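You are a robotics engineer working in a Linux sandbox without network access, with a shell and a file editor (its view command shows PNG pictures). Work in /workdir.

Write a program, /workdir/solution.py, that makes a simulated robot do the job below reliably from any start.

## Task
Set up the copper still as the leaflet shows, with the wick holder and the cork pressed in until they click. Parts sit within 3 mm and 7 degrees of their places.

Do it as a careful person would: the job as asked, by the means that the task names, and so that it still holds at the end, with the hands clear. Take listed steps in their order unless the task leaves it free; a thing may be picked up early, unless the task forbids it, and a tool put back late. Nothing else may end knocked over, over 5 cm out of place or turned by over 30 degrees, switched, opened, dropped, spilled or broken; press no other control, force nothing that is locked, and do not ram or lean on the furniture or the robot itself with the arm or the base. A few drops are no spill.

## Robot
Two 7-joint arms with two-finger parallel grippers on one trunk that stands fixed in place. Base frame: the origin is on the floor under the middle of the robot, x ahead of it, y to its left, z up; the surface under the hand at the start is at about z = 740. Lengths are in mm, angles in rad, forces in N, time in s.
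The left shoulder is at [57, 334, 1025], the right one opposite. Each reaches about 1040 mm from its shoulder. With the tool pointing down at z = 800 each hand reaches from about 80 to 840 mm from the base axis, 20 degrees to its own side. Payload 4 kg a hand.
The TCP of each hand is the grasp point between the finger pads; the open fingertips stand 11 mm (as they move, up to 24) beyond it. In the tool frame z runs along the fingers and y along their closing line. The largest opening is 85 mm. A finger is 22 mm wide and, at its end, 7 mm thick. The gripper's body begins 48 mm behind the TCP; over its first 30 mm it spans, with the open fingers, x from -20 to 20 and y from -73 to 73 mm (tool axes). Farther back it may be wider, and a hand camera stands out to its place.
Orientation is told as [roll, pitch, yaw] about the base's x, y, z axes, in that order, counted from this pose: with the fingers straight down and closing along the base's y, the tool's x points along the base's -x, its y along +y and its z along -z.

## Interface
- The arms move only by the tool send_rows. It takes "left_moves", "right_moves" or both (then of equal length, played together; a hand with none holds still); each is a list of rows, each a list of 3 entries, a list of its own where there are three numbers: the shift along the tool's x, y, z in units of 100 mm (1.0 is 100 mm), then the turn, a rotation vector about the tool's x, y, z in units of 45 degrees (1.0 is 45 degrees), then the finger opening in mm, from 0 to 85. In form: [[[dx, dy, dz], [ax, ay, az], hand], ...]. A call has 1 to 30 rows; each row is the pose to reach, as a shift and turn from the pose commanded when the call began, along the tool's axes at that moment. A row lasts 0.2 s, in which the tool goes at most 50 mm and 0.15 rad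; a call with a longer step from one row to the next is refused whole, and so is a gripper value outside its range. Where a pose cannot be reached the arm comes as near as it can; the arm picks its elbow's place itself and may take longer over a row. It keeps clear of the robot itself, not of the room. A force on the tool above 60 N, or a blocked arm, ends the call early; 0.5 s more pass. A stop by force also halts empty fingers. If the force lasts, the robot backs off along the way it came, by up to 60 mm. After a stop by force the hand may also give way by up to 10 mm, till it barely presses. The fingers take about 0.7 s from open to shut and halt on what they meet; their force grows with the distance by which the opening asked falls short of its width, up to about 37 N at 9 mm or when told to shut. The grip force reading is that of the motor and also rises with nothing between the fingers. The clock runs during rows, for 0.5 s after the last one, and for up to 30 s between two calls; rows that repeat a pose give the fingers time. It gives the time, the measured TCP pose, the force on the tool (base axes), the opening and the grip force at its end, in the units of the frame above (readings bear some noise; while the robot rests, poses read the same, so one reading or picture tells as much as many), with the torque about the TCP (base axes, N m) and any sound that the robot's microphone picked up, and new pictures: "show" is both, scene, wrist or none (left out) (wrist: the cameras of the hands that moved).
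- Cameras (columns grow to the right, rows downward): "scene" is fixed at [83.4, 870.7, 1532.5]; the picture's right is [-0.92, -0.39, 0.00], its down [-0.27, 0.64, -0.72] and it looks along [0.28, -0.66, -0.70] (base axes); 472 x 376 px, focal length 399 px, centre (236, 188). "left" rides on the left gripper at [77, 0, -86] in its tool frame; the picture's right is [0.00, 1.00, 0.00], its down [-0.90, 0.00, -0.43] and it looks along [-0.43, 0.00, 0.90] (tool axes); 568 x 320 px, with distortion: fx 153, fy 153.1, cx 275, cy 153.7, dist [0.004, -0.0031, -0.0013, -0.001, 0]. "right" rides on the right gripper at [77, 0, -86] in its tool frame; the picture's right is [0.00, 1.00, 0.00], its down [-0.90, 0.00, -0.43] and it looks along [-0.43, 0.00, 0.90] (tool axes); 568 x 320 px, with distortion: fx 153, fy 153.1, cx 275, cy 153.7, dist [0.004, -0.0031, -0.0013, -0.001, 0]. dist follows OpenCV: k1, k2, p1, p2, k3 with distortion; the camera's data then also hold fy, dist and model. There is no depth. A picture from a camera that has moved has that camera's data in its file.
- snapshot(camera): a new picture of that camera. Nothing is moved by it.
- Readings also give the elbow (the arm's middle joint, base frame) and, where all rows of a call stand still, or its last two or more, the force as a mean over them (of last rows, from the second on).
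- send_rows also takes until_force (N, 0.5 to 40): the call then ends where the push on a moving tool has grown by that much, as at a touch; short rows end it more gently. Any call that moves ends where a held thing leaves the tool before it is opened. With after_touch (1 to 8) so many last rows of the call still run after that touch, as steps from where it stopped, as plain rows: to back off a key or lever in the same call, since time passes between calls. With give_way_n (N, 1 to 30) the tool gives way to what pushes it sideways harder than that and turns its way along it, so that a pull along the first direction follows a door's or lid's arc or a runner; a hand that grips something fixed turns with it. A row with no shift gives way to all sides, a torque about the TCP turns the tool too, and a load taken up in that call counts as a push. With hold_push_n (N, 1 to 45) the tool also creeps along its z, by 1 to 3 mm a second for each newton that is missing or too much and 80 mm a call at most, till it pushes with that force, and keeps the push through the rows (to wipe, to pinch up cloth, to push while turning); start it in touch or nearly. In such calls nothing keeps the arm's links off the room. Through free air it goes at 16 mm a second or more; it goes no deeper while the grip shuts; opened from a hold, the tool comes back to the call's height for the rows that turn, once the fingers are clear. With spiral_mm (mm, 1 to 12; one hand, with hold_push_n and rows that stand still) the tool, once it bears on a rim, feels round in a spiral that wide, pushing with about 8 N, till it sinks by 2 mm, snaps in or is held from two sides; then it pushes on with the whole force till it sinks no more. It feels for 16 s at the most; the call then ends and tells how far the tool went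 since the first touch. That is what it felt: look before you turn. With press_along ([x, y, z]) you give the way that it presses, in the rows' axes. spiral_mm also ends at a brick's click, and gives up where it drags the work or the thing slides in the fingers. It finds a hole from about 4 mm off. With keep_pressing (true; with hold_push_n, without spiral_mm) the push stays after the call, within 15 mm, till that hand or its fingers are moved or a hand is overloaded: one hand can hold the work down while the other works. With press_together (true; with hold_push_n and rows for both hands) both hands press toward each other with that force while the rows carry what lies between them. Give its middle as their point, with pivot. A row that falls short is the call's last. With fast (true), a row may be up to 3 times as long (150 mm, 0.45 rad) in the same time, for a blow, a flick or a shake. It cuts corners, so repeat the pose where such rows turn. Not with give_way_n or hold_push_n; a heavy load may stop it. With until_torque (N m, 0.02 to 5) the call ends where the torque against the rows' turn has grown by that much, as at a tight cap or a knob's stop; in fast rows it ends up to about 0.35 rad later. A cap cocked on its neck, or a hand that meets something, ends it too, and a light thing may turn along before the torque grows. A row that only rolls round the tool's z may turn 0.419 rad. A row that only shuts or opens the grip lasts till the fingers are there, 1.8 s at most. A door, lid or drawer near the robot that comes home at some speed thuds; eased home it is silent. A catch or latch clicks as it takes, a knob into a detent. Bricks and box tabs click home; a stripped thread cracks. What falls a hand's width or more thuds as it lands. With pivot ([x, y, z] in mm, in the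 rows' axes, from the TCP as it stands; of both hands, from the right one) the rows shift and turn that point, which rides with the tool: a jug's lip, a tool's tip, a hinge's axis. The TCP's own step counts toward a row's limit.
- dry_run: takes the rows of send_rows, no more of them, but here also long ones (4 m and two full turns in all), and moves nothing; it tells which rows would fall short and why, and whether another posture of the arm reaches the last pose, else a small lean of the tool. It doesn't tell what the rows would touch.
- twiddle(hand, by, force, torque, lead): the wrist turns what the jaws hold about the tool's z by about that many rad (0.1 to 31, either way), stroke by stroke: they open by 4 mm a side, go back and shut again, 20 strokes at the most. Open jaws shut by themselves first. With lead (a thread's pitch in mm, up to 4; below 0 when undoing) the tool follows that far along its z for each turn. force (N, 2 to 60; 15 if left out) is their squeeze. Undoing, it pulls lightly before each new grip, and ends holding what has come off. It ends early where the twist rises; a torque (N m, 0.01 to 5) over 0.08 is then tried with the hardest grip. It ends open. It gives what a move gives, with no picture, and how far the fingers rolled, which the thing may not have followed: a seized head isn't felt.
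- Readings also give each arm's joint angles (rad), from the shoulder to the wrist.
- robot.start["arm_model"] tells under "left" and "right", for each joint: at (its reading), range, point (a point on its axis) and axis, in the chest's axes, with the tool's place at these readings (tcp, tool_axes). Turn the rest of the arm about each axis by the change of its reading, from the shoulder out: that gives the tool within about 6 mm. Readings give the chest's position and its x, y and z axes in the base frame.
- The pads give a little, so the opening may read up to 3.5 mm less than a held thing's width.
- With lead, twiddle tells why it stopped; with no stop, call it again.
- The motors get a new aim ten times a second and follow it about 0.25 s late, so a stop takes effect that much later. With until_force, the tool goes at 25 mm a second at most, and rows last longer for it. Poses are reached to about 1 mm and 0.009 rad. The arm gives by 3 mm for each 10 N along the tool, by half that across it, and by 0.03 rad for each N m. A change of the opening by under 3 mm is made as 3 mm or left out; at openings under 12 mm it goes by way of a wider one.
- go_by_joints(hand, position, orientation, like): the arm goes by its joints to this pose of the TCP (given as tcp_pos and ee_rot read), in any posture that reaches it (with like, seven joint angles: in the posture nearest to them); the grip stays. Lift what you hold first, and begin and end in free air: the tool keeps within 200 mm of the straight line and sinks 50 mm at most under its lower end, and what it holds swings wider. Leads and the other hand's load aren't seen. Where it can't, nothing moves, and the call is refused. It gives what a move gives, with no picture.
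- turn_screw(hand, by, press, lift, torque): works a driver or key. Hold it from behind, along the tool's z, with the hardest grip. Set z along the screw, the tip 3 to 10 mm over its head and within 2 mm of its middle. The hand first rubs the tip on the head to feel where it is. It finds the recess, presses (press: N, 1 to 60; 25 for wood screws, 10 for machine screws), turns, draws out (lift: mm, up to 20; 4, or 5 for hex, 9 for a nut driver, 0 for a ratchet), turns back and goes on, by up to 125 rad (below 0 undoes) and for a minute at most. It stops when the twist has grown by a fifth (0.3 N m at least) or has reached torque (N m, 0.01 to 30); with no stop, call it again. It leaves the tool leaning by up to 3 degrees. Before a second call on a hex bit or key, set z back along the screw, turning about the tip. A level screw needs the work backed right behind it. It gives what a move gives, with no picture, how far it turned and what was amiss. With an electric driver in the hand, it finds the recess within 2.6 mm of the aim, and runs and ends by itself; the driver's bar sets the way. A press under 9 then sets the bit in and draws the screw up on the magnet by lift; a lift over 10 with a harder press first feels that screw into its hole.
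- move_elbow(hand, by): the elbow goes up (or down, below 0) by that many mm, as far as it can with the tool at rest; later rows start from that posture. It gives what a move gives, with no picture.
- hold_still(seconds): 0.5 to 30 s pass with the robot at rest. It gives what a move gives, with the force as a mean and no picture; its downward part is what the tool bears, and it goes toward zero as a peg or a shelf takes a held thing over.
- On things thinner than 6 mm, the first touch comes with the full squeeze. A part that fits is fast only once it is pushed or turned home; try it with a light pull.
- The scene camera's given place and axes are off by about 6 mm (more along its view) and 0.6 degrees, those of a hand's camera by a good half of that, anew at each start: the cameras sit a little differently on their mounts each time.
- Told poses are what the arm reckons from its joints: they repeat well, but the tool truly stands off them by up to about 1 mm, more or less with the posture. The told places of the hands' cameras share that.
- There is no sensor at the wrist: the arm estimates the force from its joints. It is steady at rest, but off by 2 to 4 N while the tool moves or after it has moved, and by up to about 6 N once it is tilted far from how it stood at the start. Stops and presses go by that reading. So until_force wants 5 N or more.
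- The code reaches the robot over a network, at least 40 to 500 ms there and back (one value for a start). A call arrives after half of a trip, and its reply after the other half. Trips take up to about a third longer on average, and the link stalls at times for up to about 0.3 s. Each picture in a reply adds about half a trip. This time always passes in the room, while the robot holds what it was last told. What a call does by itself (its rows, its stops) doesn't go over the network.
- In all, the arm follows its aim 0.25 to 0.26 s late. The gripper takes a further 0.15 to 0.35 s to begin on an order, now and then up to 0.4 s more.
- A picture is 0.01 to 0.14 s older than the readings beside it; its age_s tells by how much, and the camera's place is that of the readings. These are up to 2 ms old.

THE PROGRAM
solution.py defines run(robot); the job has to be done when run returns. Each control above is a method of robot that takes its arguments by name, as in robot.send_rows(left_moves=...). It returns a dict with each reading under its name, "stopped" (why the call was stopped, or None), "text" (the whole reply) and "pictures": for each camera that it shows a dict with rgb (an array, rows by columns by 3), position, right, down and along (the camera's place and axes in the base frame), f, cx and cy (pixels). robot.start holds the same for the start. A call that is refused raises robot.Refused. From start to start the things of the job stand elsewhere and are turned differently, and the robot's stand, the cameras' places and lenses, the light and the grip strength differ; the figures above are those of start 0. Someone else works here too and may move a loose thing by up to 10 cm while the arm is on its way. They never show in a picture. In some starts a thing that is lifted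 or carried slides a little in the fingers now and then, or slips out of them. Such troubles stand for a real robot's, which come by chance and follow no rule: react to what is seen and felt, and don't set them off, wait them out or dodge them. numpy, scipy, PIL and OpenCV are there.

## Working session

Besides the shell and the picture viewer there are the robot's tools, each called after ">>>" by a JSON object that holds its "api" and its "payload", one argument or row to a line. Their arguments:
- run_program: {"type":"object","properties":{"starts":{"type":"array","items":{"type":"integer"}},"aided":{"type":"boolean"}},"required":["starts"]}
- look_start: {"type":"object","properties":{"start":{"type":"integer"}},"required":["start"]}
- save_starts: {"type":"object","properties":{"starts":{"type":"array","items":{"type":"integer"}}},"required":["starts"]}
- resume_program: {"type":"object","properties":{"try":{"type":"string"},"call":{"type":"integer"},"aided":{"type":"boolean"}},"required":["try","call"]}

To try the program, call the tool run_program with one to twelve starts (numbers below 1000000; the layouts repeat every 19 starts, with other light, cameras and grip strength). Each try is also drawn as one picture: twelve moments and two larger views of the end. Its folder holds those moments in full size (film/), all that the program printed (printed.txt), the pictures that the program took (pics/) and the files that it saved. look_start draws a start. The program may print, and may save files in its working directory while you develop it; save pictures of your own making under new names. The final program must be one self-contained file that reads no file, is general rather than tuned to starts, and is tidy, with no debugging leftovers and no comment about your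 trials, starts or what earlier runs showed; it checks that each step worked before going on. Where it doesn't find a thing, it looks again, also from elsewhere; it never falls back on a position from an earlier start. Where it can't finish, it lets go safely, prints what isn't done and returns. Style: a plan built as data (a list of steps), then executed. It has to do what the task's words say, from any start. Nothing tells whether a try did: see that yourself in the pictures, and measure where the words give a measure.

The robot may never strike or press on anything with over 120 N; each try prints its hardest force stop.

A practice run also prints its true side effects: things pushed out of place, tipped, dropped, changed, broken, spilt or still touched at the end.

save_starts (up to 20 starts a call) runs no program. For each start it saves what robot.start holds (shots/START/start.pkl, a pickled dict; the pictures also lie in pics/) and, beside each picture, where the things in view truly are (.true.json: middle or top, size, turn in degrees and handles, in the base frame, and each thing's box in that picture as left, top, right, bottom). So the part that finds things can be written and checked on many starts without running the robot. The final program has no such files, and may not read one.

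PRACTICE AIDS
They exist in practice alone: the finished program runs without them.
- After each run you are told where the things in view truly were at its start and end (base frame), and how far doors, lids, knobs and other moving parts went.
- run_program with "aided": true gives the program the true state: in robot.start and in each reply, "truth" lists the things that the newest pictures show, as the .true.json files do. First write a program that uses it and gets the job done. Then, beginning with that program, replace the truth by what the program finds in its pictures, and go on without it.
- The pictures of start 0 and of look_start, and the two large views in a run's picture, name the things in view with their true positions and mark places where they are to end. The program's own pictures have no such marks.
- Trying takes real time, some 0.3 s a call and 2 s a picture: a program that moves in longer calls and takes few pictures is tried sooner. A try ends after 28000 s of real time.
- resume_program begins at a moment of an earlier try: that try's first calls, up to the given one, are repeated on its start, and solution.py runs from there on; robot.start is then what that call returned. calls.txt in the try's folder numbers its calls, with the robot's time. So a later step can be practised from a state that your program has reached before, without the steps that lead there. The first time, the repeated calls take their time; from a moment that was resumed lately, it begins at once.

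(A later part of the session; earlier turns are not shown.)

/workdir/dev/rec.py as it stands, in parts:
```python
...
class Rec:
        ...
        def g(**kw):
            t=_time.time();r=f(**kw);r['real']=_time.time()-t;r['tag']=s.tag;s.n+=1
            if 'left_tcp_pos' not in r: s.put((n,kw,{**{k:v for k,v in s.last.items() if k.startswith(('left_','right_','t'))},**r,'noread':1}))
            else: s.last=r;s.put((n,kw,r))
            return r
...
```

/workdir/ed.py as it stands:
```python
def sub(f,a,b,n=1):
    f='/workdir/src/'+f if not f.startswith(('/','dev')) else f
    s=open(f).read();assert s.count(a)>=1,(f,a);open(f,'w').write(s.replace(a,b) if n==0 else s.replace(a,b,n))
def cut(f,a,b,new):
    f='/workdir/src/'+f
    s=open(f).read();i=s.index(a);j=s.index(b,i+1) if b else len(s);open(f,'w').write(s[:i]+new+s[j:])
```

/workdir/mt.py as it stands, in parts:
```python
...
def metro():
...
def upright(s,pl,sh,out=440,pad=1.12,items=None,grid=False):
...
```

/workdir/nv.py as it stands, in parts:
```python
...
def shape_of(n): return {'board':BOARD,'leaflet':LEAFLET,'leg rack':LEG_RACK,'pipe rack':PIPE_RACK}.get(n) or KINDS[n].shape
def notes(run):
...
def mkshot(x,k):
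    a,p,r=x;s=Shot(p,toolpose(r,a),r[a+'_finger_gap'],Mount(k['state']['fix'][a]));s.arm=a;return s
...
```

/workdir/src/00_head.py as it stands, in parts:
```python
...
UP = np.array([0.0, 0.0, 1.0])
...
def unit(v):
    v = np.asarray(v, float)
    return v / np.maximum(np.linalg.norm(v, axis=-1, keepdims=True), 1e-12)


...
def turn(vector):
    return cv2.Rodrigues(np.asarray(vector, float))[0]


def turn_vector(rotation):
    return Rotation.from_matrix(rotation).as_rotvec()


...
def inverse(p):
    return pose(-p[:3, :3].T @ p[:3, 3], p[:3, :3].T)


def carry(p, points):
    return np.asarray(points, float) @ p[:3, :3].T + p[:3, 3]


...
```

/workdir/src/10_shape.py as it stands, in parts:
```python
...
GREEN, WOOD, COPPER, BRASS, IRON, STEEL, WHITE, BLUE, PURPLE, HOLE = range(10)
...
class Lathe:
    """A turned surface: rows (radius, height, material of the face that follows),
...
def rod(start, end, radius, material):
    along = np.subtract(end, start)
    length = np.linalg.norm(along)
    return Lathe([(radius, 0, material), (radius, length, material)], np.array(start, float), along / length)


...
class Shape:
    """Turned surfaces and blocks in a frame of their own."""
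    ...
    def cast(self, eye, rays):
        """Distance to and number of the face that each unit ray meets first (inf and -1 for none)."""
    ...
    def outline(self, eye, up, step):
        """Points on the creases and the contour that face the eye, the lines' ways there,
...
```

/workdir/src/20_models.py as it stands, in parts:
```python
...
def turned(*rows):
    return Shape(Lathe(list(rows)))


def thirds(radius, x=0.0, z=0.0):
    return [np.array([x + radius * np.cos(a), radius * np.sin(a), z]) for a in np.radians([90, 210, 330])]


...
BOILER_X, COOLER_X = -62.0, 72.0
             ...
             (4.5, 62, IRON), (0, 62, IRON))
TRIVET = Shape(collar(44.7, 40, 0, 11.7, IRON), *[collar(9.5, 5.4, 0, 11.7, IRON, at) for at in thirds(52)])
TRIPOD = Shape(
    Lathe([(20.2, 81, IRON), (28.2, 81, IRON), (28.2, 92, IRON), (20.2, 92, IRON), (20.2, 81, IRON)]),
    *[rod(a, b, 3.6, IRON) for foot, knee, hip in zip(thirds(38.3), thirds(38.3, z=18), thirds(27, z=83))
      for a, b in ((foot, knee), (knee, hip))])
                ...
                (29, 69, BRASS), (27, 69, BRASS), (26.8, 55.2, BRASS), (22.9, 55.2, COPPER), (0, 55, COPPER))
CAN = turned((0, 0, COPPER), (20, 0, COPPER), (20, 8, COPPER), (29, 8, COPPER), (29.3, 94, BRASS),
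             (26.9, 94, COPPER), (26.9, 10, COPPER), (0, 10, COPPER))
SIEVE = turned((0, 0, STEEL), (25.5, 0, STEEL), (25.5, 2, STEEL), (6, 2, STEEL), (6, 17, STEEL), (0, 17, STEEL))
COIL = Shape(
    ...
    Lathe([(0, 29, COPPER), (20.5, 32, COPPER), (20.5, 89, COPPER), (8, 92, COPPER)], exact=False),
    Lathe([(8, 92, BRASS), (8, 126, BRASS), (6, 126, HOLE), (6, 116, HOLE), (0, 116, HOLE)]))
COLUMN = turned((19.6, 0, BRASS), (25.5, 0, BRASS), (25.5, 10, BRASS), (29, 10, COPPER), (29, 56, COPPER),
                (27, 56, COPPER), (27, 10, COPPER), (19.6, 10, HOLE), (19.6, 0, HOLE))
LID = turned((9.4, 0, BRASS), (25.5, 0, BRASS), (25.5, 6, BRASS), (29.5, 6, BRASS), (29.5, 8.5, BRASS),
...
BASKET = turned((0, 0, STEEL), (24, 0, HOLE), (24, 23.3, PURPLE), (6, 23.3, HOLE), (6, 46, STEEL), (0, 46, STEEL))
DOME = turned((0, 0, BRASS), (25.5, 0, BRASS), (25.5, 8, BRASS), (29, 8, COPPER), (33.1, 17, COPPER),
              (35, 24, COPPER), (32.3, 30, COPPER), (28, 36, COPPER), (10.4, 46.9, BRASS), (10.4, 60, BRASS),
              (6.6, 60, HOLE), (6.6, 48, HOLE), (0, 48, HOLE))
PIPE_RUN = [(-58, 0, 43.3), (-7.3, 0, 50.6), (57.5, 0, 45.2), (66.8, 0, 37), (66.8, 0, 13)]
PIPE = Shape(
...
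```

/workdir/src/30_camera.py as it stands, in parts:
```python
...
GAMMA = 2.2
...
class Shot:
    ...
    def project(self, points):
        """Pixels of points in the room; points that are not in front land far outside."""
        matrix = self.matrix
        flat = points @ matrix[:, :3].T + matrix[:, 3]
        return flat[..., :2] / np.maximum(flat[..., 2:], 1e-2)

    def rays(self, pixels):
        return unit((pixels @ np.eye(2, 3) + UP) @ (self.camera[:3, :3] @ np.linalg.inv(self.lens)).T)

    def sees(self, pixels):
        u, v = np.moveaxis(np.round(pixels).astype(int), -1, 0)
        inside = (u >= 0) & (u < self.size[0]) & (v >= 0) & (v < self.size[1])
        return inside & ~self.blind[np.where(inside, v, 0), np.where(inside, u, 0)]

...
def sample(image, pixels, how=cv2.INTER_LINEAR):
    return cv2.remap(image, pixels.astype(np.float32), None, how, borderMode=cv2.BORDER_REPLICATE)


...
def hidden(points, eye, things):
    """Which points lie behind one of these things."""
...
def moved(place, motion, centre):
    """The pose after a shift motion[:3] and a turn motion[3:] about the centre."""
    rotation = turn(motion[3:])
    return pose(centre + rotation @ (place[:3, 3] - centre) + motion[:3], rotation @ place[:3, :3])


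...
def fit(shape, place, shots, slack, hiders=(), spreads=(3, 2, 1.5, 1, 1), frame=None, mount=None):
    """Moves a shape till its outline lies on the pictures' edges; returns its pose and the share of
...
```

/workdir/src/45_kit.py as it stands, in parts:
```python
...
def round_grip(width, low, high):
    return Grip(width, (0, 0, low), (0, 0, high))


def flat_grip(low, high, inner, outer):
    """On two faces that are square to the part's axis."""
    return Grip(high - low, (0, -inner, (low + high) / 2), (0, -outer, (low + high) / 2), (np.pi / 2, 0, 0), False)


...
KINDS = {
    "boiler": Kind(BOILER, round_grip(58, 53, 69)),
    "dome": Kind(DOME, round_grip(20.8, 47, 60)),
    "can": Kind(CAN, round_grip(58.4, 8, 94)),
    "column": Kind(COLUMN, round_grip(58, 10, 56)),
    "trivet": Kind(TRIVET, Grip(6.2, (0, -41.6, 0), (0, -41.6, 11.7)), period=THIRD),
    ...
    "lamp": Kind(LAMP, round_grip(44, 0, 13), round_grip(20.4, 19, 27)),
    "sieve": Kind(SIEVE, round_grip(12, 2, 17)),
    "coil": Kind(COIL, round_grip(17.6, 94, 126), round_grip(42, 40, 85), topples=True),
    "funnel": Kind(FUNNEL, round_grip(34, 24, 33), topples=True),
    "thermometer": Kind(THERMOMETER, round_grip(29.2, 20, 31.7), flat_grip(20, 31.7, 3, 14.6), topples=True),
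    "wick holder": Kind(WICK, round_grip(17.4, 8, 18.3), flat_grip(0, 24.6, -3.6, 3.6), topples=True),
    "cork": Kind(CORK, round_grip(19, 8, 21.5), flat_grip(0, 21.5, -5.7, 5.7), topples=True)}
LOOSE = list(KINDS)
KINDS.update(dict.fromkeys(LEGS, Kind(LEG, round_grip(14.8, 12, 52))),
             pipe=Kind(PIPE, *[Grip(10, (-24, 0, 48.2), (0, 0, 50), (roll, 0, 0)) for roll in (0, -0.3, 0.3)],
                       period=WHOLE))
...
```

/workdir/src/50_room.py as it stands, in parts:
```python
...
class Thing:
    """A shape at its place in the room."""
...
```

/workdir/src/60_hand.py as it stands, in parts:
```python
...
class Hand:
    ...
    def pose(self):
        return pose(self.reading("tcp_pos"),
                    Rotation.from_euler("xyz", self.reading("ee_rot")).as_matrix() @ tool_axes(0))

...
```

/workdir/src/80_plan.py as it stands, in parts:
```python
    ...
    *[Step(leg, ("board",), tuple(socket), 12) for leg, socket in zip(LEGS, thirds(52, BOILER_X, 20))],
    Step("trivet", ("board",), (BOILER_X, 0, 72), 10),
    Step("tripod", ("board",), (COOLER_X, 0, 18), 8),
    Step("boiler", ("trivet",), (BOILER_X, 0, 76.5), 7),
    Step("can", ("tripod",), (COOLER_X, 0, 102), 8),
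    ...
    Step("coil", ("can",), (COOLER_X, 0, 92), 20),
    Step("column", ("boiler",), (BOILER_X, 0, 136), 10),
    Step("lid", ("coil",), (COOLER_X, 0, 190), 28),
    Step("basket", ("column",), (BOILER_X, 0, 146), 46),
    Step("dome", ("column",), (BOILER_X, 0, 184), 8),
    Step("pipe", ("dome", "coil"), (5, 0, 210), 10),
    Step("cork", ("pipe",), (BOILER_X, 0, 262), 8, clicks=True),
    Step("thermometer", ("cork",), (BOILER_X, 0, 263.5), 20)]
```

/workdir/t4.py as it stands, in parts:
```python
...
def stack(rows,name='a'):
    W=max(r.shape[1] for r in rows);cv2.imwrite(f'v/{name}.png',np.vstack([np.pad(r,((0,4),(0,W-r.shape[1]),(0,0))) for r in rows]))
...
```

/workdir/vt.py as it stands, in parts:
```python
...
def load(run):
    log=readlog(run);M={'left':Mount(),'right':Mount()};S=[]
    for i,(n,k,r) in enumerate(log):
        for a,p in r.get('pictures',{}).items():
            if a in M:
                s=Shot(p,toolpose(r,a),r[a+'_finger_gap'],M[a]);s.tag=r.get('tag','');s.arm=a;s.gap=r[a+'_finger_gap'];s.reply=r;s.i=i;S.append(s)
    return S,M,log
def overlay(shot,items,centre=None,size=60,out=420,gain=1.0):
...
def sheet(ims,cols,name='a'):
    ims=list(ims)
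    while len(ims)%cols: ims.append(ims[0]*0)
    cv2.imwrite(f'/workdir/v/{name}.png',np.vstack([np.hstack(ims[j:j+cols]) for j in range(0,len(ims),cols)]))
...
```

View /workdir/v/a.png

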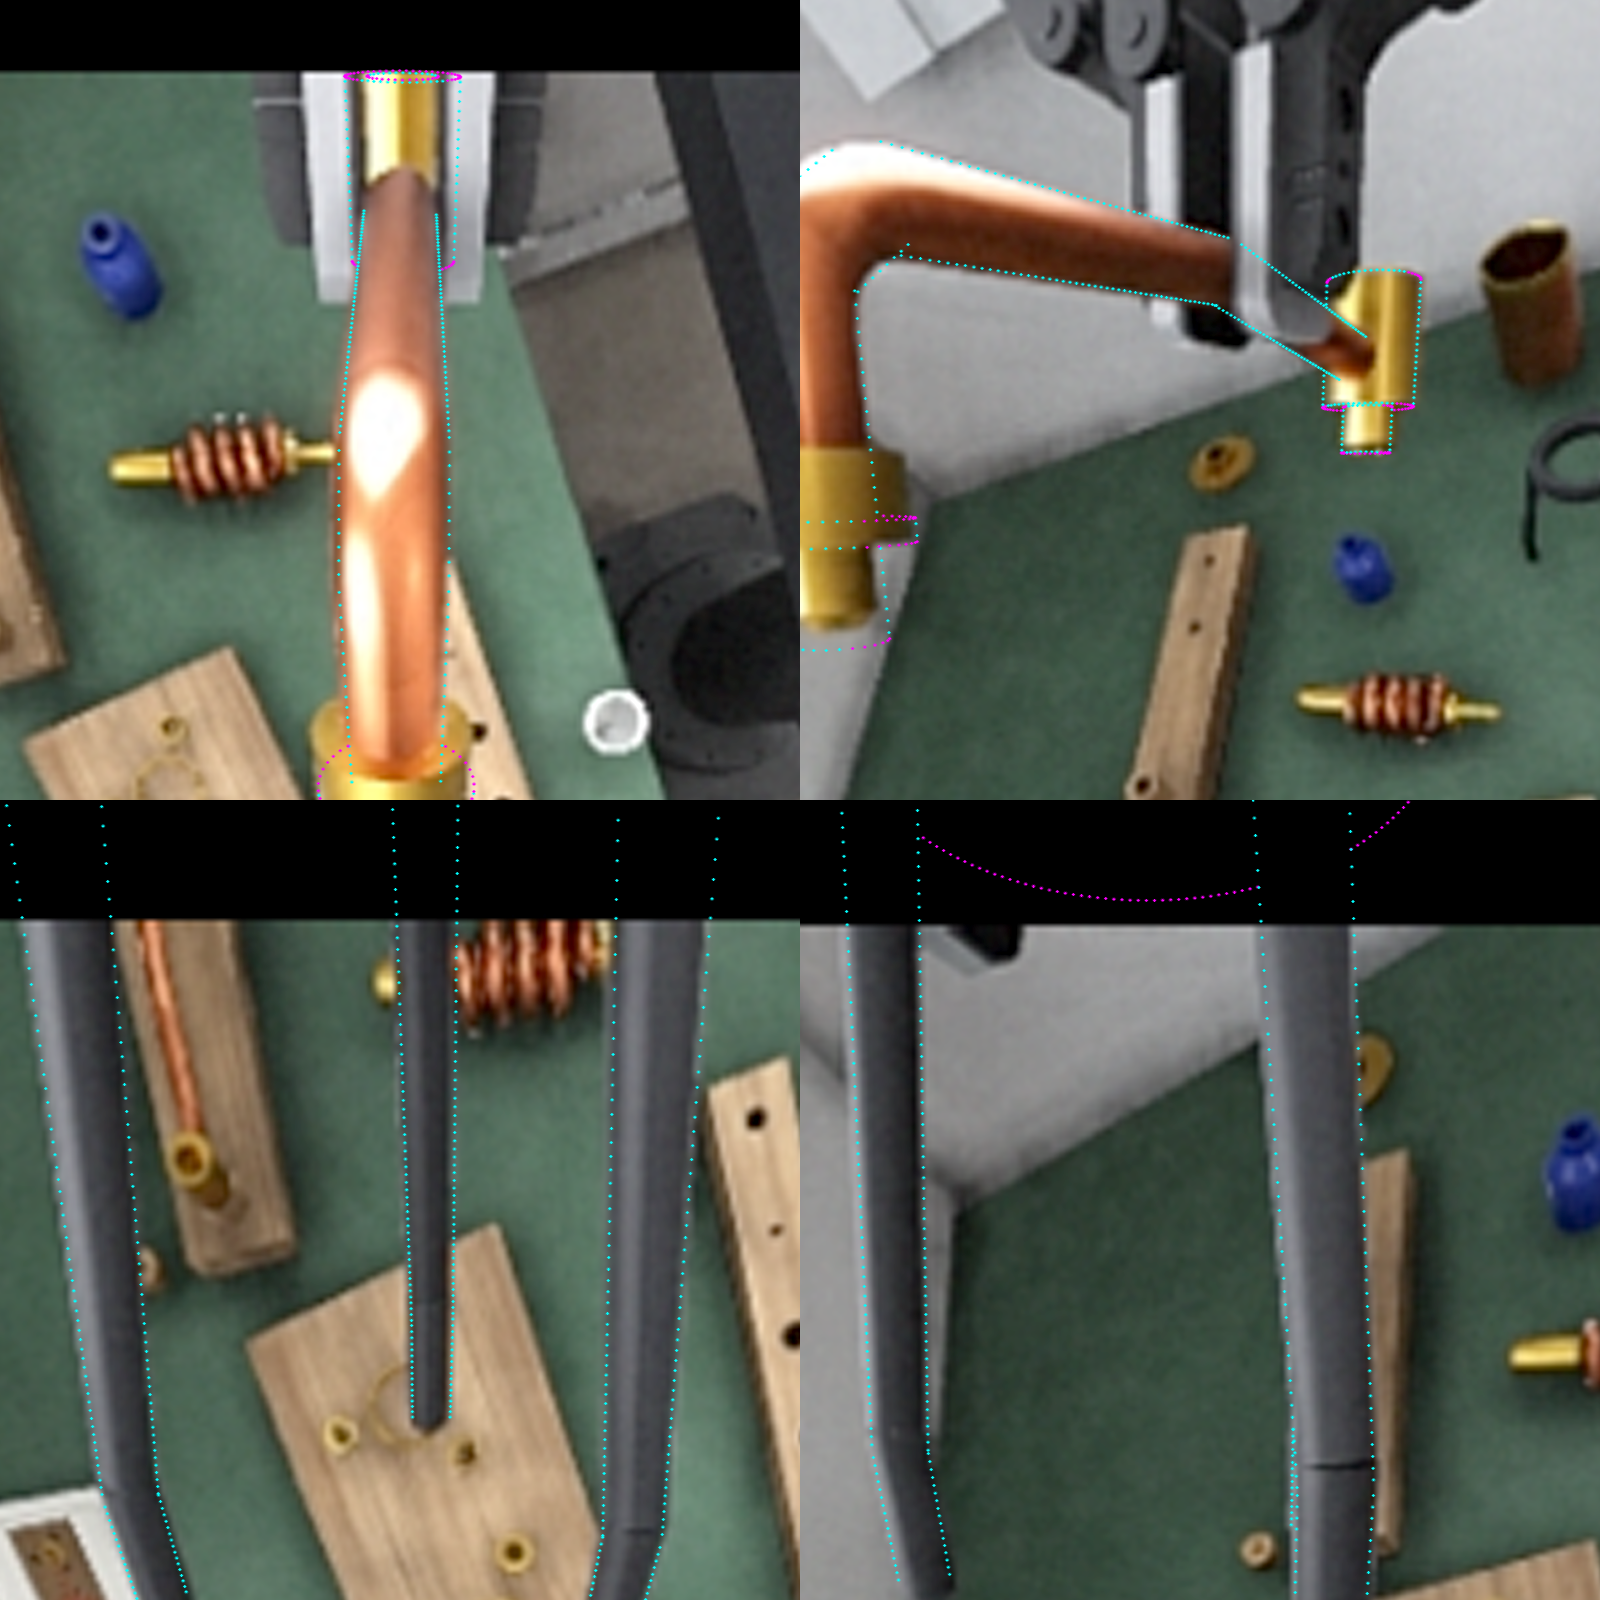

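```bash
cd /workdir && cp -r src src_014 && cat > e.py <<'E'
from ed import *
f='20_models.py'
cut(f,'WICK = ','TRIVET = ','''WICK = turned((0, 0, BRASS), (5.3, 0, BRASS), (6.3, 1, BRASS), (6.3, 8, BRASS), (9, 8, BRASS), (9, 18, BRASS),
              (3.9, 18, STEEL), (3.9, 25, STEEL), (0, 25, STEEL))
FUNNEL = turned((0, 0, STEEL), (4, 0, STEEL), (4, 12, STEEL), (8, 12, STEEL), (17, 24, STEEL), (17, 33, STEEL),
                (15, 33, STEEL), (15, 26, STEEL), (9, 17, STEEL), (0, 13, STEEL))
LEG = turned((0, 0, IRON), (4.5, 0, IRON), (4.5, 12, IRON), (7.4, 12, IRON), (7.4, 52, IRON), (4.5, 52, IRON),
             (4.5, 62.8, IRON), (3.3, 64, IRON), (0, 64, IRON))
''')
sub(f,'thirds(38.3), thirds(38.3, z=18)','thirds(38), thirds(38, z=20)');sub(f,'rod(a, b, 3.6, IRON)','rod(a, b, 3.8, IRON)')
sub(f,'(29, 8, COPPER), (29.3, 94, BRASS),\n             (26.9','(29.3, 8, COPPER), (29.3, 86, BRASS),\n             (29.3, 94, BRASS), (26.9')
sub(f,'(25.5, 0, STEEL), (25.5, 2, STEEL), (6, 2, STEEL)','(26, 0, STEEL), (26, 3, STEEL), (6, 3, STEEL)')
sub(f,'Lathe([(8, 92, BRASS), (8, 126, BRASS), (6, 126, HOLE), (6, 116, HOLE)','Lathe([(8.9, 92, BRASS), (8.9, 126, BRASS), (6, 126, HOLE), (6, 116, HOLE)')
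sub(f,'(25.5, 10, BRASS), (29, 10, COPPER), (29, 56, COPPER),\n                (27, 56, COPPER), (27, 10, COPPER), (19.6, 10, HOLE), (19.6, 0, HOLE))','(25.5, 10, BRASS), (29, 10, COPPER), (29, 56, COPPER),\n                (27, 56, COPPER), (27, 18, COPPER), (19.6, 18, HOLE), (19.6, 0, HOLE))')
sub(f,'(25.5, 8, BRASS), (29, 8, COPPER), (33.1, 17, COPPER)','(25.5, 10, BRASS), (29, 10, COPPER), (33.1, 18, COPPER)')
cut(f,'PIPE_RUN = ',None,'''PIPE_RUN = [(-58, 0, 41.5), (-7.3, 0, 48.8), (57.5, 0, 43.4), (67, 0, 35.2), (67, 0, 18)]
PIPE = Shape(
    Lathe([(0, 22, BRASS), (5.5, 22, BRASS), (5.5, 32, BRASS), (10.2, 32, BRASS), (10.2, 58, BRASS),
           (6.3, 58, HOLE), (6.3, 49, HOLE), (0, 49, HOLE)], (-67, 0, 0)),
    *[rod(a, b, 5, COPPER) for a, b in zip(PIPE_RUN, PIPE_RUN[1:])],
    Lathe([(0, 0, BRASS), (4.2, 0, BRASS), (4.2, 9, BRASS), (8.5, 9, BRASS), (8.5, 18, BRASS), (0, 18, BRASS)], (67, 0, 0)))
CORK = turned((0, 0, WOOD), (5.2, 0, WOOD), (6.2, 1, WOOD), (6.2, 9, WOOD), (9.4, 9, WOOD), (9.4, 22, WOOD),
              (3.8, 22, WOOD), (2.5, 20.5, HOLE), (0, 20.5, HOLE))
THERMOMETER = turned((0, 0, STEEL), (2, 0, STEEL), (2, 22, STEEL), (14.7, 22, STEEL), (14.7, 32, WHITE), (0, 32, WHITE))
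''')
f='45_kit.py'
sub(f,'round_grip(12, 2, 17)','round_grip(12, 3, 17)')
sub(f,'round_grip(29.2, 20, 31.7), flat_grip(20, 31.7, 3, 14.6)','round_grip(29.4, 22, 32), flat_grip(22, 32, 3, 14.7)')
sub(f,'round_grip(17.4, 8, 18.3), flat_grip(0, 24.6, -3.6, 3.6)','round_grip(18, 8, 18), flat_grip(0, 25, -3.9, 3.9)')
sub(f,'round_grip(19, 8, 21.5), flat_grip(0, 21.5, -5.7, 5.7)','round_grip(18.8, 9, 22), flat_grip(0, 22, -5.2, 5.2)')
sub(f,'(-24, 0, 48.2), (0, 0, 50)','(-24, 0, 46.4), (0, 0, 48.2)');sub(f,'round_grip(17.6, 94','round_grip(17.8, 94')
f='80_plan.py'
sub(f,'76.5), 7)','76), 8)');sub(f,'0, 136), 10','0, 135), 10');sub(f,'146), 46','153), 38');sub(f,'184), 8','181), 10');sub(f,'(5, 0, 210), 10','(5, 0, 209), 10');sub(f,'262), 8','258), 9');sub(f,'263.5), 20','258), 22');sub(f,'(BOILER_X, 0, 72), 10','(BOILER_X, 0, 72), 12')
E
python3 e.py && python3 mt.py 01 wick funnel cork thermometer sieve coil
```

```text
wick holder 0.24 [ 1.73  1.7  -1.01] [ 4.11  1.37 -0.14] 17.9
funnel 0.67 [2.17 1.71 1.03] [ 0.77 -1.25  0.  ] 34.0
cork 0.52 [0.92 0.72 0.71] [-0.16 -0.03 -0.  ] 18.4
thermometer 0.37 [0.58 1.42 1.69] [ 2.19  2.08 -0.  ] 29.5
sieve 0.42 [-1.02 -0.45 -0.44] [-0.19 -1.43 -0.  ] 12.1
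coil 0.69 [-1.59  0.33 -0.58] [-0.39  1.21 -0.  ] 18.0
```

View /workdir/v/a.png

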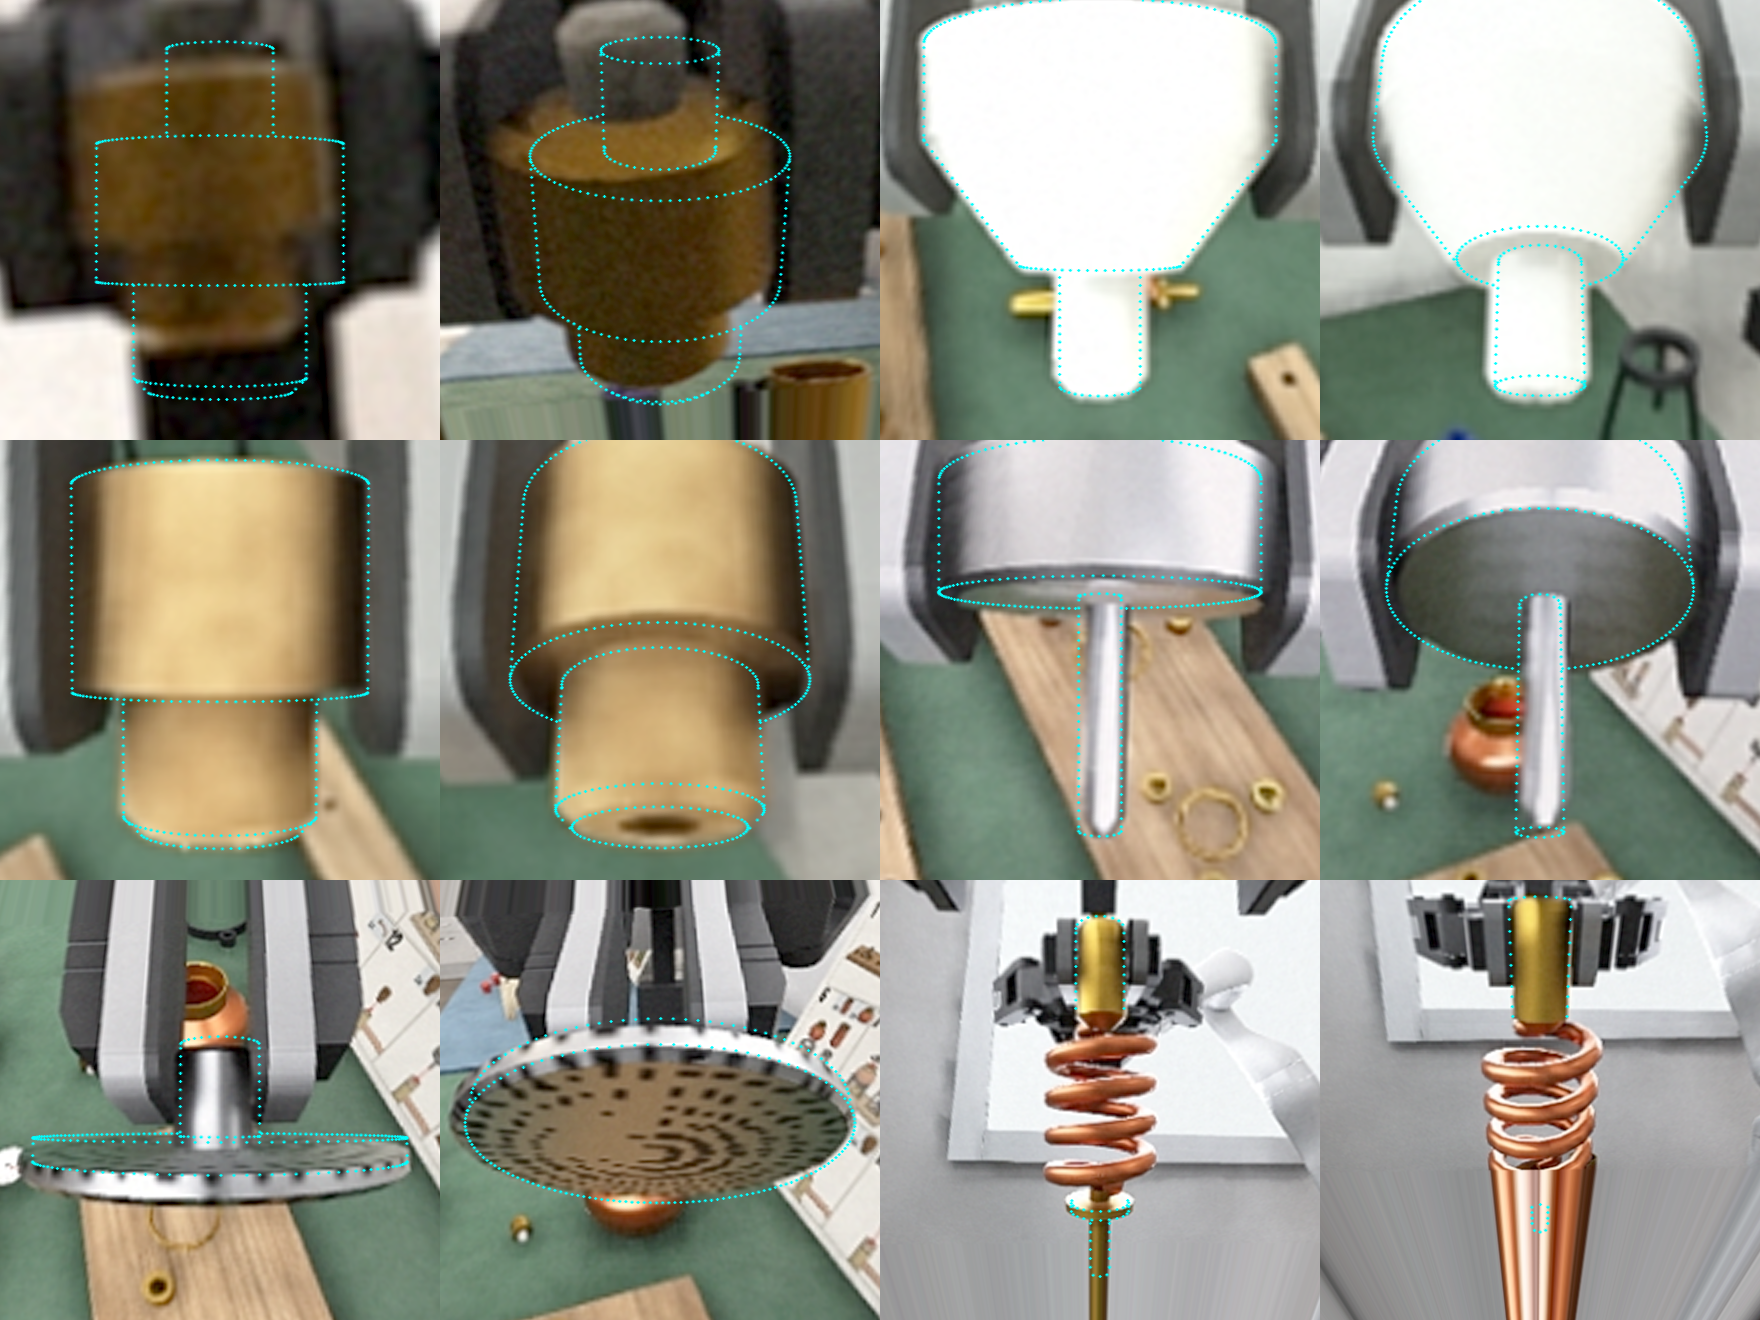

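```bash
cd /workdir && cat > t33.py <<'E'
from mt import *
D=metro();ims=[]
for name in ('boiler','basket','sieve'):
    sh=KINDS[name].shape;V=D[name];tp=V[0][0].holder[0];P=V[0][1];best=[]
    piv=carry(P,(0,0,{'boiler':61,'basket':36,'sieve':10}[name]));fr=pose(piv,tp[:3,:3])
    for th in np.radians(np.arange(-30,31,10)):
        for dx in (-6,0,6):
          for dz in (0,5,10):
            p=fr@pose((dx,0,dz),turn([0,th,0]))@inverse(fr)@P
            p,q=fit(sh,p,[s for s,_ in V],(3,2,3,.02,.1,.02),spreads=(5,3,2,1.5,1),frame=fr);best.append((q,p))
    q,p=max(best,key=first);d=inverse(fr)@p@inverse(P)@fr
    print(name,round(q,2),d[:3,3],np.degrees(turn_vector(d[:3,:3])),'gravity',-UP@tp[:3,:3])
    ims+=[overlay(V[0][0],[(sh,p)],size=140,out=400)]+[upright(V[i][0],p,sh,400,items=[(sh,p)]) for i in (1,2)]
sheet(ims,3)
E
python3 t33.py
```

```text
boiler 0.67 [-1.47 -0.32  1.32] [-0.71 22.06  0.15] gravity [0.82 0.   0.57]
basket 0.6 [ 0.77 -0.47  9.88] [ 0.18  0.79 -0.  ] gravity [0.82 0.   0.57]
sieve 0.51 [ 0.31 -0.72  4.67] [-0.16 -0.19  0.04] gravity [0.95 0.   0.32]
```

View /workdir/v/a.png

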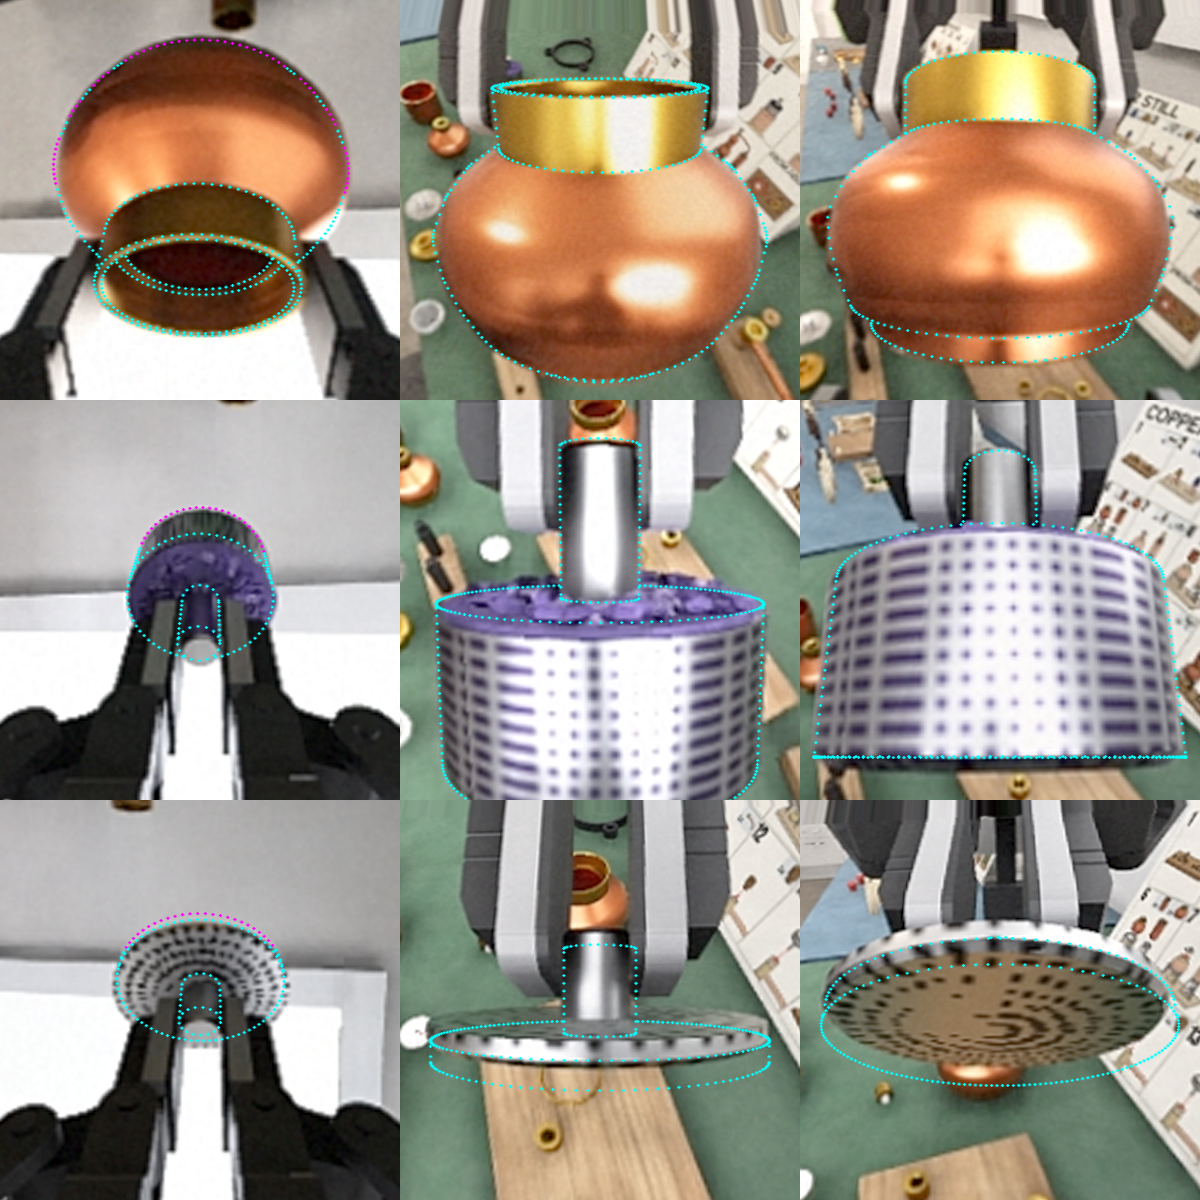

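```bash
cd /workdir && cat > hd.py <<'E'
# in-hand dataset: [(run,name,ref shot,hold,pivot,[(n,tag,shot,others)])]
from nv import *
def holds(runs):
    D=[]
    for run in runs:
        N,log=notes(run)
        for n,kw,pics in N:
            if kw['what'] in('hold','own'):
                s=mkshot(pics[-1],kw);name=kw['show'][0][0];tag=kw['line'].split()[2] if kw['what']=='hold' else 'own'
                x,y=np.round(s.project(carry(s.tool,(0,0,10)))).astype(int)
                others={k:p for k,p in kw['state']['things'].items()}
                if tag=='gripped':
                    _,hold,pivot=kw['state']['loads'][s.arm];D.append((run,name,s,hold,pivot,[]))
                else: D[-1][5].append((n,tag,s,others))
    return D
if __name__=='__main__':
    D=holds([r.split('/')[-1] for r in sorted(glob.glob('runs/01[34]_*'))]);print(len(D),sum(len(d[5]) for d in D));pickle.dump(D,open('holds.pkl','wb'))
E
python3 hd.py; ls -la holds.pkl
```

```text
137 340
-rw-r--r-- 1 agent agent 348549149 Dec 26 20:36 holds.pkl
```

```bash
cd /workdir && cat > t34.py <<'E'
from nv import *
def grain(shot):
    """per pixel: strength and doubled direction of the edge"""
    light=shot.light
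    gx,gy=[cv2.Sobel(light,cv2.CV_32F,*d,scale=1/8) for d in ((1,0),(0,1))]
    xx,yy,xy=(gx*gx).sum(2),(gy*gy).sum(2),(gx*gy).sum(2)
    grey=np.maximum(light.mean(2),.004);level=LV*GAMMA*grey*(0.1+0.024*grey**(-1/GAMMA))
    around=cv2.GaussianBlur(xx+yy,(0,0),1.5)
    return np.dstack([xx-yy,2*xy])/(0.5*(xx+yy)+around*AR+level**2)[...,None]*~shot.blind[...,None]
def tints(shot):
    return np.log(cv2.GaussianBlur(shot.rgb.astype(np.float32),(0,0),.6)+8)@np.array([[1/3/1.0,1/.25,0],[1/3/1.0,-1/.25,-1/.3],[1/3/1.0,0,1/.3]],np.float32)
LV,AR=.5,.7
def texture(shot,shape,place):
    flat=shot.project(carry(place,shape.points[::5]));low,high=np.clip([flat.min(0),flat.max(0)],0,shot.size)
    step=max(np.sqrt(np.prod(high-low+1))/22,1)
    grid=np.stack(np.meshgrid(*[np.arange(a,b,step) for a,b in zip(low,high)]),-1).reshape(-1,2);rays=shot.rays(grid)
    d,f=shape.cast(carry(inverse(place),shot.eye),rays@place[:3,:3]);k=(f>=0)&shot.sees(grid)
    return carry(inverse(place),shot.eye+rays[k]*d[k,None]),sample(tints(shot),grid[k][None])[0]
def volume(shot,shape,place,frame,tex,hiders,DX,DZ,TH):
    G=grain(shot);T=tints(shot);sh=(np.stack(np.meshgrid(DX,[0],DZ,indexing='ij'),-1).reshape(-1,1,3))@frame[:3,:3].T;E=[];C=[]
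    for th in TH:
        p=moved(place,np.r_[0,0,0,frame[:3,1]*th],frame[:3,3]);eye=carry(inverse(p),shot.eye)
        P,W,plain=shape.outline(eye,p[2,:3],max(2*np.linalg.norm(eye-shape.middle)/153,shape.reach/40));P,W=carry(p,P),W@p[:3,:3].T
        k=~hidden(P,shot.eye,hiders);P,W,plain=P[k],W[k],plain[k]
        t=unit(shot.project(P+.1*W)-shot.project(P));dbl=np.c_[t[:,1]**2-t[:,0]**2,-2*t[:,0]*t[:,1]]*plain[:,None]
        E.append(np.einsum('ijk,jk->i',sample(G,shot.project(P+sh)),dbl))
        if th==TH[len(TH)//2]: n=(shot.sees(shot.project(P))*plain).sum()+5
        Q=carry(p,tex[0]);k=~hidden(Q,shot.eye,hiders);px=shot.project(Q[k]+sh)
        if not k.any(): C.append(np.zeros(len(sh)));continue
        sim=1/(1+((sample(T,px)-tex[1][k])**2).sum(2))
        C.append(((sim-.5)*shot.sees(px)).sum(1)/len(Q))
    return np.reshape(E,(len(TH),len(DX),len(DZ)))/n,np.reshape(C,(len(TH),len(DX),len(DZ)))
if __name__=='__main__':
    D=pickle.load(open('holds.pkl','rb'));out=[];t0=time.time()
    DX=DZ=np.arange(-12,12.1,1.);
    for run,name,ref,hold,pivot,L in D:
        shape=KINDS[name].shape;tex=texture(ref,shape,ref.tool@hold);far=np.linalg.norm(shape.points-pivot,axis=1).max();TH=np.arange(-12,13)*min(.06,2/far)
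        for n,tag,s,oth in [(0,'ref',ref,{})]+L:
            place=s.tool@hold;frame=pose(carry(place,pivot),s.tool[:3,:3])
            hiders=[Thing(k,shape_of(k),p) for k,p in oth.items() if k!=name and np.linalg.norm(p[:3,3]-place[:3,3])<120 and k!='leaflet']
            E,C=volume(s,shape,place,frame,tex,hiders,DX,DZ,TH)
            out.append(dict(run=run,name=name,n=n,tag=tag,E=E.astype('f4'),C=C.astype('f4'),TH=TH,g0=-ref.tool[2,:3],g=-s.tool[2,:3],tip=carry(hold,(0,0,0))-carry(hold,pivot)))
            s.__dict__.pop('light',0)
    print(time.time()-t0,len(out));pickle.dump(out,open('vol.pkl','wb'))
E
python3 t34.py; cat > t35.py <<'E'
import pickle,numpy as np,collections,sys
np.set_printoptions(precision=2,suppress=True,linewidth=200)
V=pickle.load(open('vol.pkl','rb'));lam=float(sys.argv[1]);R=collections.defaultdict(list);X=np.arange(-12,13.)
for v in V:
    if v['tag'] not in sys.argv[2].split(','): continue
    S=v['E']+lam*v['C'];th,dx,dz=np.meshgrid(v['TH'],X,X,indexing='ij');tip=v['tip']
    mv=np.hypot(dx+th*tip[2],dz-th*tip[0]);mv=np.maximum(mv,np.hypot(dx,dz));mv=np.maximum(mv,abs(th)*30)
    off=np.min([np.hypot(dx-g[0]*np.clip(dx*g[0]+dz*g[2],0,20),dz-g[2]*np.clip(dx*g[0]+dz*g[2],0,20)) for g in (v['g0'],v['g'])],0)
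    ok=(off<1.5)&((np.hypot(dx,dz)<2.5)|(abs(th)<.07))
    near=S[(mv<=1.6)].max();far=np.where(ok&(mv>3),S,-9);i=far.argmax()
    R[v['name'].split()[-1]].append((round(float(far.max()-near),2),round(float(near),2),v['run'][2]+':'+v['run'][9:],v['n'],int(dx.flat[i]),int(dz.flat[i]),int(np.degrees(th.flat[i]))))
for k,l in R.items():
    l.sort(reverse=True);print(k,len(l),'med %.2f near %.2f'%(np.median([x[0] for x in l]),np.median([x[1] for x in l])),*l[:3])
E
python3 t35.py 0 above,own; echo; python3 t35.py 2 above,own
```

```text
268.4145441055298 477
lamp 17 med 0.04 near 0.48 (0.09, 0.47, '4:14', 92, 0, 2, 17) (0.07, 0.48, '3:14', 88, 1, 1, 17) (0.06, 0.49, '4:18', 94, 1, 0, 6)
flask 9 med 0.36 near 0.50 (0.64, 0.19, '4:1016', 91, 2, 1, -34) (0.61, 0.3, '3:18', 109, 4, 12, 3) (0.41, 0.43, '4:1016', 104, -1, -1, 24)
holder 14 med 0.03 near 0.27 (0.18, 0.12, '3:14', 126, 1, 2, 27) (0.12, 0.08, '4:14', 135, 1, 2, 27) (0.07, 0.3, '4:1073', 170, -1, 2, 6)
funnel 9 med -0.01 near 0.60 (0.13, 0.52, '4:5', 172, 0, -1, 6) (0.12, 0.59, '3:20', 172, 0, 2, 20) (0.1, 0.53, '3:5', 157, 0, 0, 6)
leg 23 med 0.62 near 0.12 (1.94, 0.08, '3:14', 208, 0, 2, 34) (1.44, 0.06, '4:14', 210, 1, 2, 34) (1.23, 0.09, '3:14', 189, 1, 2, 34)
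trivet 10 med -0.04 near 0.42 (0.08, 0.35, '3:5', 246, 0, 0, -8) (0.0, 0.48, '3:20', 262, 1, -1, -7) (-0.0, 0.32, '4:18', 278, -1, 2, -6)
tripod 12 med -0.04 near 0.68 (-0.01, 0.8, '4:1054', 177, -1, 1, -1) (-0.01, 0.69, '4:5', 284, -1, -1, -1) (-0.03, 0.68, '3:5', 279, 0, -1, -2)
boiler 9 med -0.02 near 0.58 (0.45, 0.15, '4:1073', 142, -1, 1, 18) (0.3, 0.23, '4:1073', 155, -1, 2, 18) (0.01, 0.51, '4:18', 324, -1, 2, 3)
can 9 med 0.00 near 0.56 (0.08, 0.5, '4:5', 332, -4, 10, -1) (0.04, 0.57, '3:20', 328, -2, 4, 0) (0.0, 0.54, '4:1016', 147, -1, -1, 2)
sieve 8 med 0.01 near 0.36 (0.14, 0.34, '4:18', 373, 1, 2, 24) (0.09, 0.45, '3:5', 349, -2, 12, 3) (0.05, 0.39, '4:1035', 88, 1, 2, -34)
coil 8 med 0.06 near 0.43 (0.15, 0.41, '3:20', 369, -1, 2, -15) (0.08, 0.48, '4:14', 386, -2, 1, 8) (0.07, 0.46, '3:5', 370, 0, -1, 2)
column 9 med -0.01 near 0.50 (0.02, 0.49, '4:18', 418, -2, 3, -2) (0.01, 0.48, '3:5', 401, -2, 3, 0) (-0.0, 0.49, '3:5', 395, -2, 3, -2)
cork 5 med -0.02 near 0.26 (0.2, 0.16, '4:1016', 174, -1, 2, -30) (-0.01, 0.26, '4:1016', 188, 0, 2, 13) (-0.02, 0.36, '4:5', 530, 1, 1, -41)
basket 5 med 0.06 near 0.49 (0.25, 0.47, '4:1035', 141, 0, 6, 2) (0.22, 0.29, '4:1035', 154, -1, 11, 2) (0.06, 0.57, '4:18', 461, 0, 1, 17)
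dome 5 med 0.01 near 0.51 (0.17, 0.29, '4:5', 485, 1, 1, -16) (0.07, 0.51, '4:18', 486, -1, 2, 19) (0.01, 0.77, '4:1035', 181, -1, 2, 5)
lid 5 med -0.04 near 0.63 (-0.01, 0.63, '4:1054', 104, 0, 2, 13) (-0.03, 0.58, '4:18', 438, 0, -1, 6) (-0.04, 0.57, '4:14', 427, -1, 1, -6)
thermometer 5 med 0.14 near 0.61 (0.36, 0.32, '4:14', 549, -1, -1, 6) (0.22, 0.7, '4:5', 559, -1, 2, 30) (0.14, 0.65, '4:18', 561, -1, 1, 6)
pipe 5 med 0.05 near 0.49 (0.13, 0.35, '4:14', 501, -1, 2, -14) (0.11, 0.45, '4:5', 510, -4, 12, 2) (0.05, 0.53, '4:18', 508, -1, 12, 2)

lamp 17 med -0.02 near 0.56 (0.08, 0.56, '3:14', 88, -1, 2, 6) (0.07, 0.58, '4:14', 92, -1, 1, 6) (0.03, 0.53, '3:9', 105, 0, 0, 6)
flask 9 med 0.15 near 0.35 (0.45, 0.35, '4:1016', 91, 2, 1, -30) (0.24, 0.33, '3:14', 107, -1, 2, -41) (0.2, 0.21, '3:5', 110, -1, -1, 10)
holder 14 med 0.04 near -0.01 (0.23, 0.39, '3:20', 125, 0, 1, -10) (0.1, -0.11, '3:20', 143, 1, 1, 30) (0.09, -0.2, '4:18', 141, 0, 1, -17)
funnel 9 med 0.00 near 1.41 (0.12, 1.3, '4:5', 172, 0, -1, 6) (0.11, 1.37, '3:5', 157, 0, 0, 6) (0.06, 1.45, '3:20', 172, 0, 2, 20)
leg 23 med 0.23 near 0.81 (1.45, 0.77, '3:14', 208, 0, 2, 34) (0.99, 0.73, '4:14', 210, 1, 2, 34) (0.84, 0.7, '3:14', 189, 1, 2, 34)
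trivet 10 med -0.09 near 0.85 (0.17, 0.56, '3:5', 246, 0, 1, -8) (0.04, 0.69, '4:5', 259, -1, 3, -1) (-0.0, 0.83, '4:18', 278, -1, 1, -6)
tripod 12 med -0.04 near 1.06 (-0.01, 1.28, '4:1054', 177, -1, 1, -1) (-0.01, 1.07, '4:5', 284, -1, -1, -1) (-0.02, 0.88, '3:20', 283, -1, 0, -2)
boiler 9 med -0.05 near 0.94 (0.48, -0.02, '4:1073', 142, -1, 1, 18) (0.48, -0.13, '4:1073', 155, -1, 2, 18) (-0.02, 0.95, '4:18', 324, 0, 0, 3)
can 9 med -0.04 near 0.47 (0.05, 0.27, '4:5', 332, -1, -1, -1) (0.03, 0.32, '3:20', 328, -2, 4, 0) (-0.02, 0.48, '4:14', 344, -1, 1, -1)
sieve 8 med -0.01 near 1.01 (0.06, 1.25, '4:18', 373, 0, 0, 13) (0.02, 0.91, '4:14', 365, -1, 2, 17) (0.0, 1.14, '4:1035', 102, 0, 1, 6)
coil 8 med 0.04 near 0.14 (0.13, 0.08, '3:5', 370, -4, 1, 3) (0.11, -0.17, '4:14', 386, -1, 0, 11) (0.07, 0.08, '4:18', 396, -2, 1, 4)
column 9 med -0.04 near 0.45 (-0.01, 0.64, '4:18', 418, -2, 3, -2) (-0.01, 0.45, '3:5', 395, -2, 3, -2) (-0.01, 0.44, '4:5', 405, -2, 2, -2)
cork 5 med -0.06 near 0.57 (0.0, 0.57, '4:1016', 174, 2, 1, 41) (-0.01, 0.54, '4:18', 533, -1, 3, 3) (-0.06, 0.2, '4:14', 521, 0, 0, 6)
basket 5 med 0.03 near 0.71 (0.52, 0.7, '4:1035', 154, 0, 9, 2) (0.4, 0.59, '4:1035', 141, 0, 9, 2) (0.03, 0.92, '4:18', 461, -1, 4, 0)
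dome 5 med 0.04 near 0.77 (0.1, 0.21, '4:5', 485, -1, 2, 5) (0.06, 1.41, '4:1035', 181, 0, 0, 3) (0.04, 0.77, '4:14', 477, -1, 2, 3)
lid 5 med -0.07 near 0.85 (-0.03, 0.84, '4:18', 438, 0, -1, -6) (-0.05, 0.71, '4:1054', 91, -1, -1, -6) (-0.07, 0.85, '4:14', 427, 1, 2, 6)
thermometer 5 med 0.17 near 0.79 (0.3, 0.79, '4:14', 549, -1, -1, 6) (0.24, 0.42, '4:5', 559, -1, 2, 30) (0.17, 1.1, '4:18', 561, -1, 1, 6)
pipe 5 med 0.04 near 0.65 (0.16, 0.51, '4:14', 501, -1, 2, -14) (0.11, 0.38, '4:5', 510, -4, 12, 2) (0.04, 0.8, '4:18', 508, -1, 3, 0)
```

```bash
cd /workdir && cat > t36.py <<'E'
from nv import *
D=pickle.load(open('holds.pkl','rb'));ims=[]
for run,name,ref,hold,pivot,L in D:
    if run==sys.argv[1] and name.split()[0] not in('second','third'):
        sh=KINDS[name].shape
        for s,it in ((ref,1),(L[0][2],0)):
            p=s.tool@hold;sz=np.clip(2.6*sh.reach*153/np.linalg.norm(s.eye-carry(p,sh.middle)),50,330)
            s.rgb=s.rgb.copy()
            if it: s.rgb[s.blind]=s.rgb[s.blind]*.5+(60,0,0)
            ims.append(overlay(s,[(sh,p)]*it,carry(p,sh.middle),sz,290))
sheet(ims[:36],6)
E
python3 t36.py 014_start14
```

```text
(no output)
```

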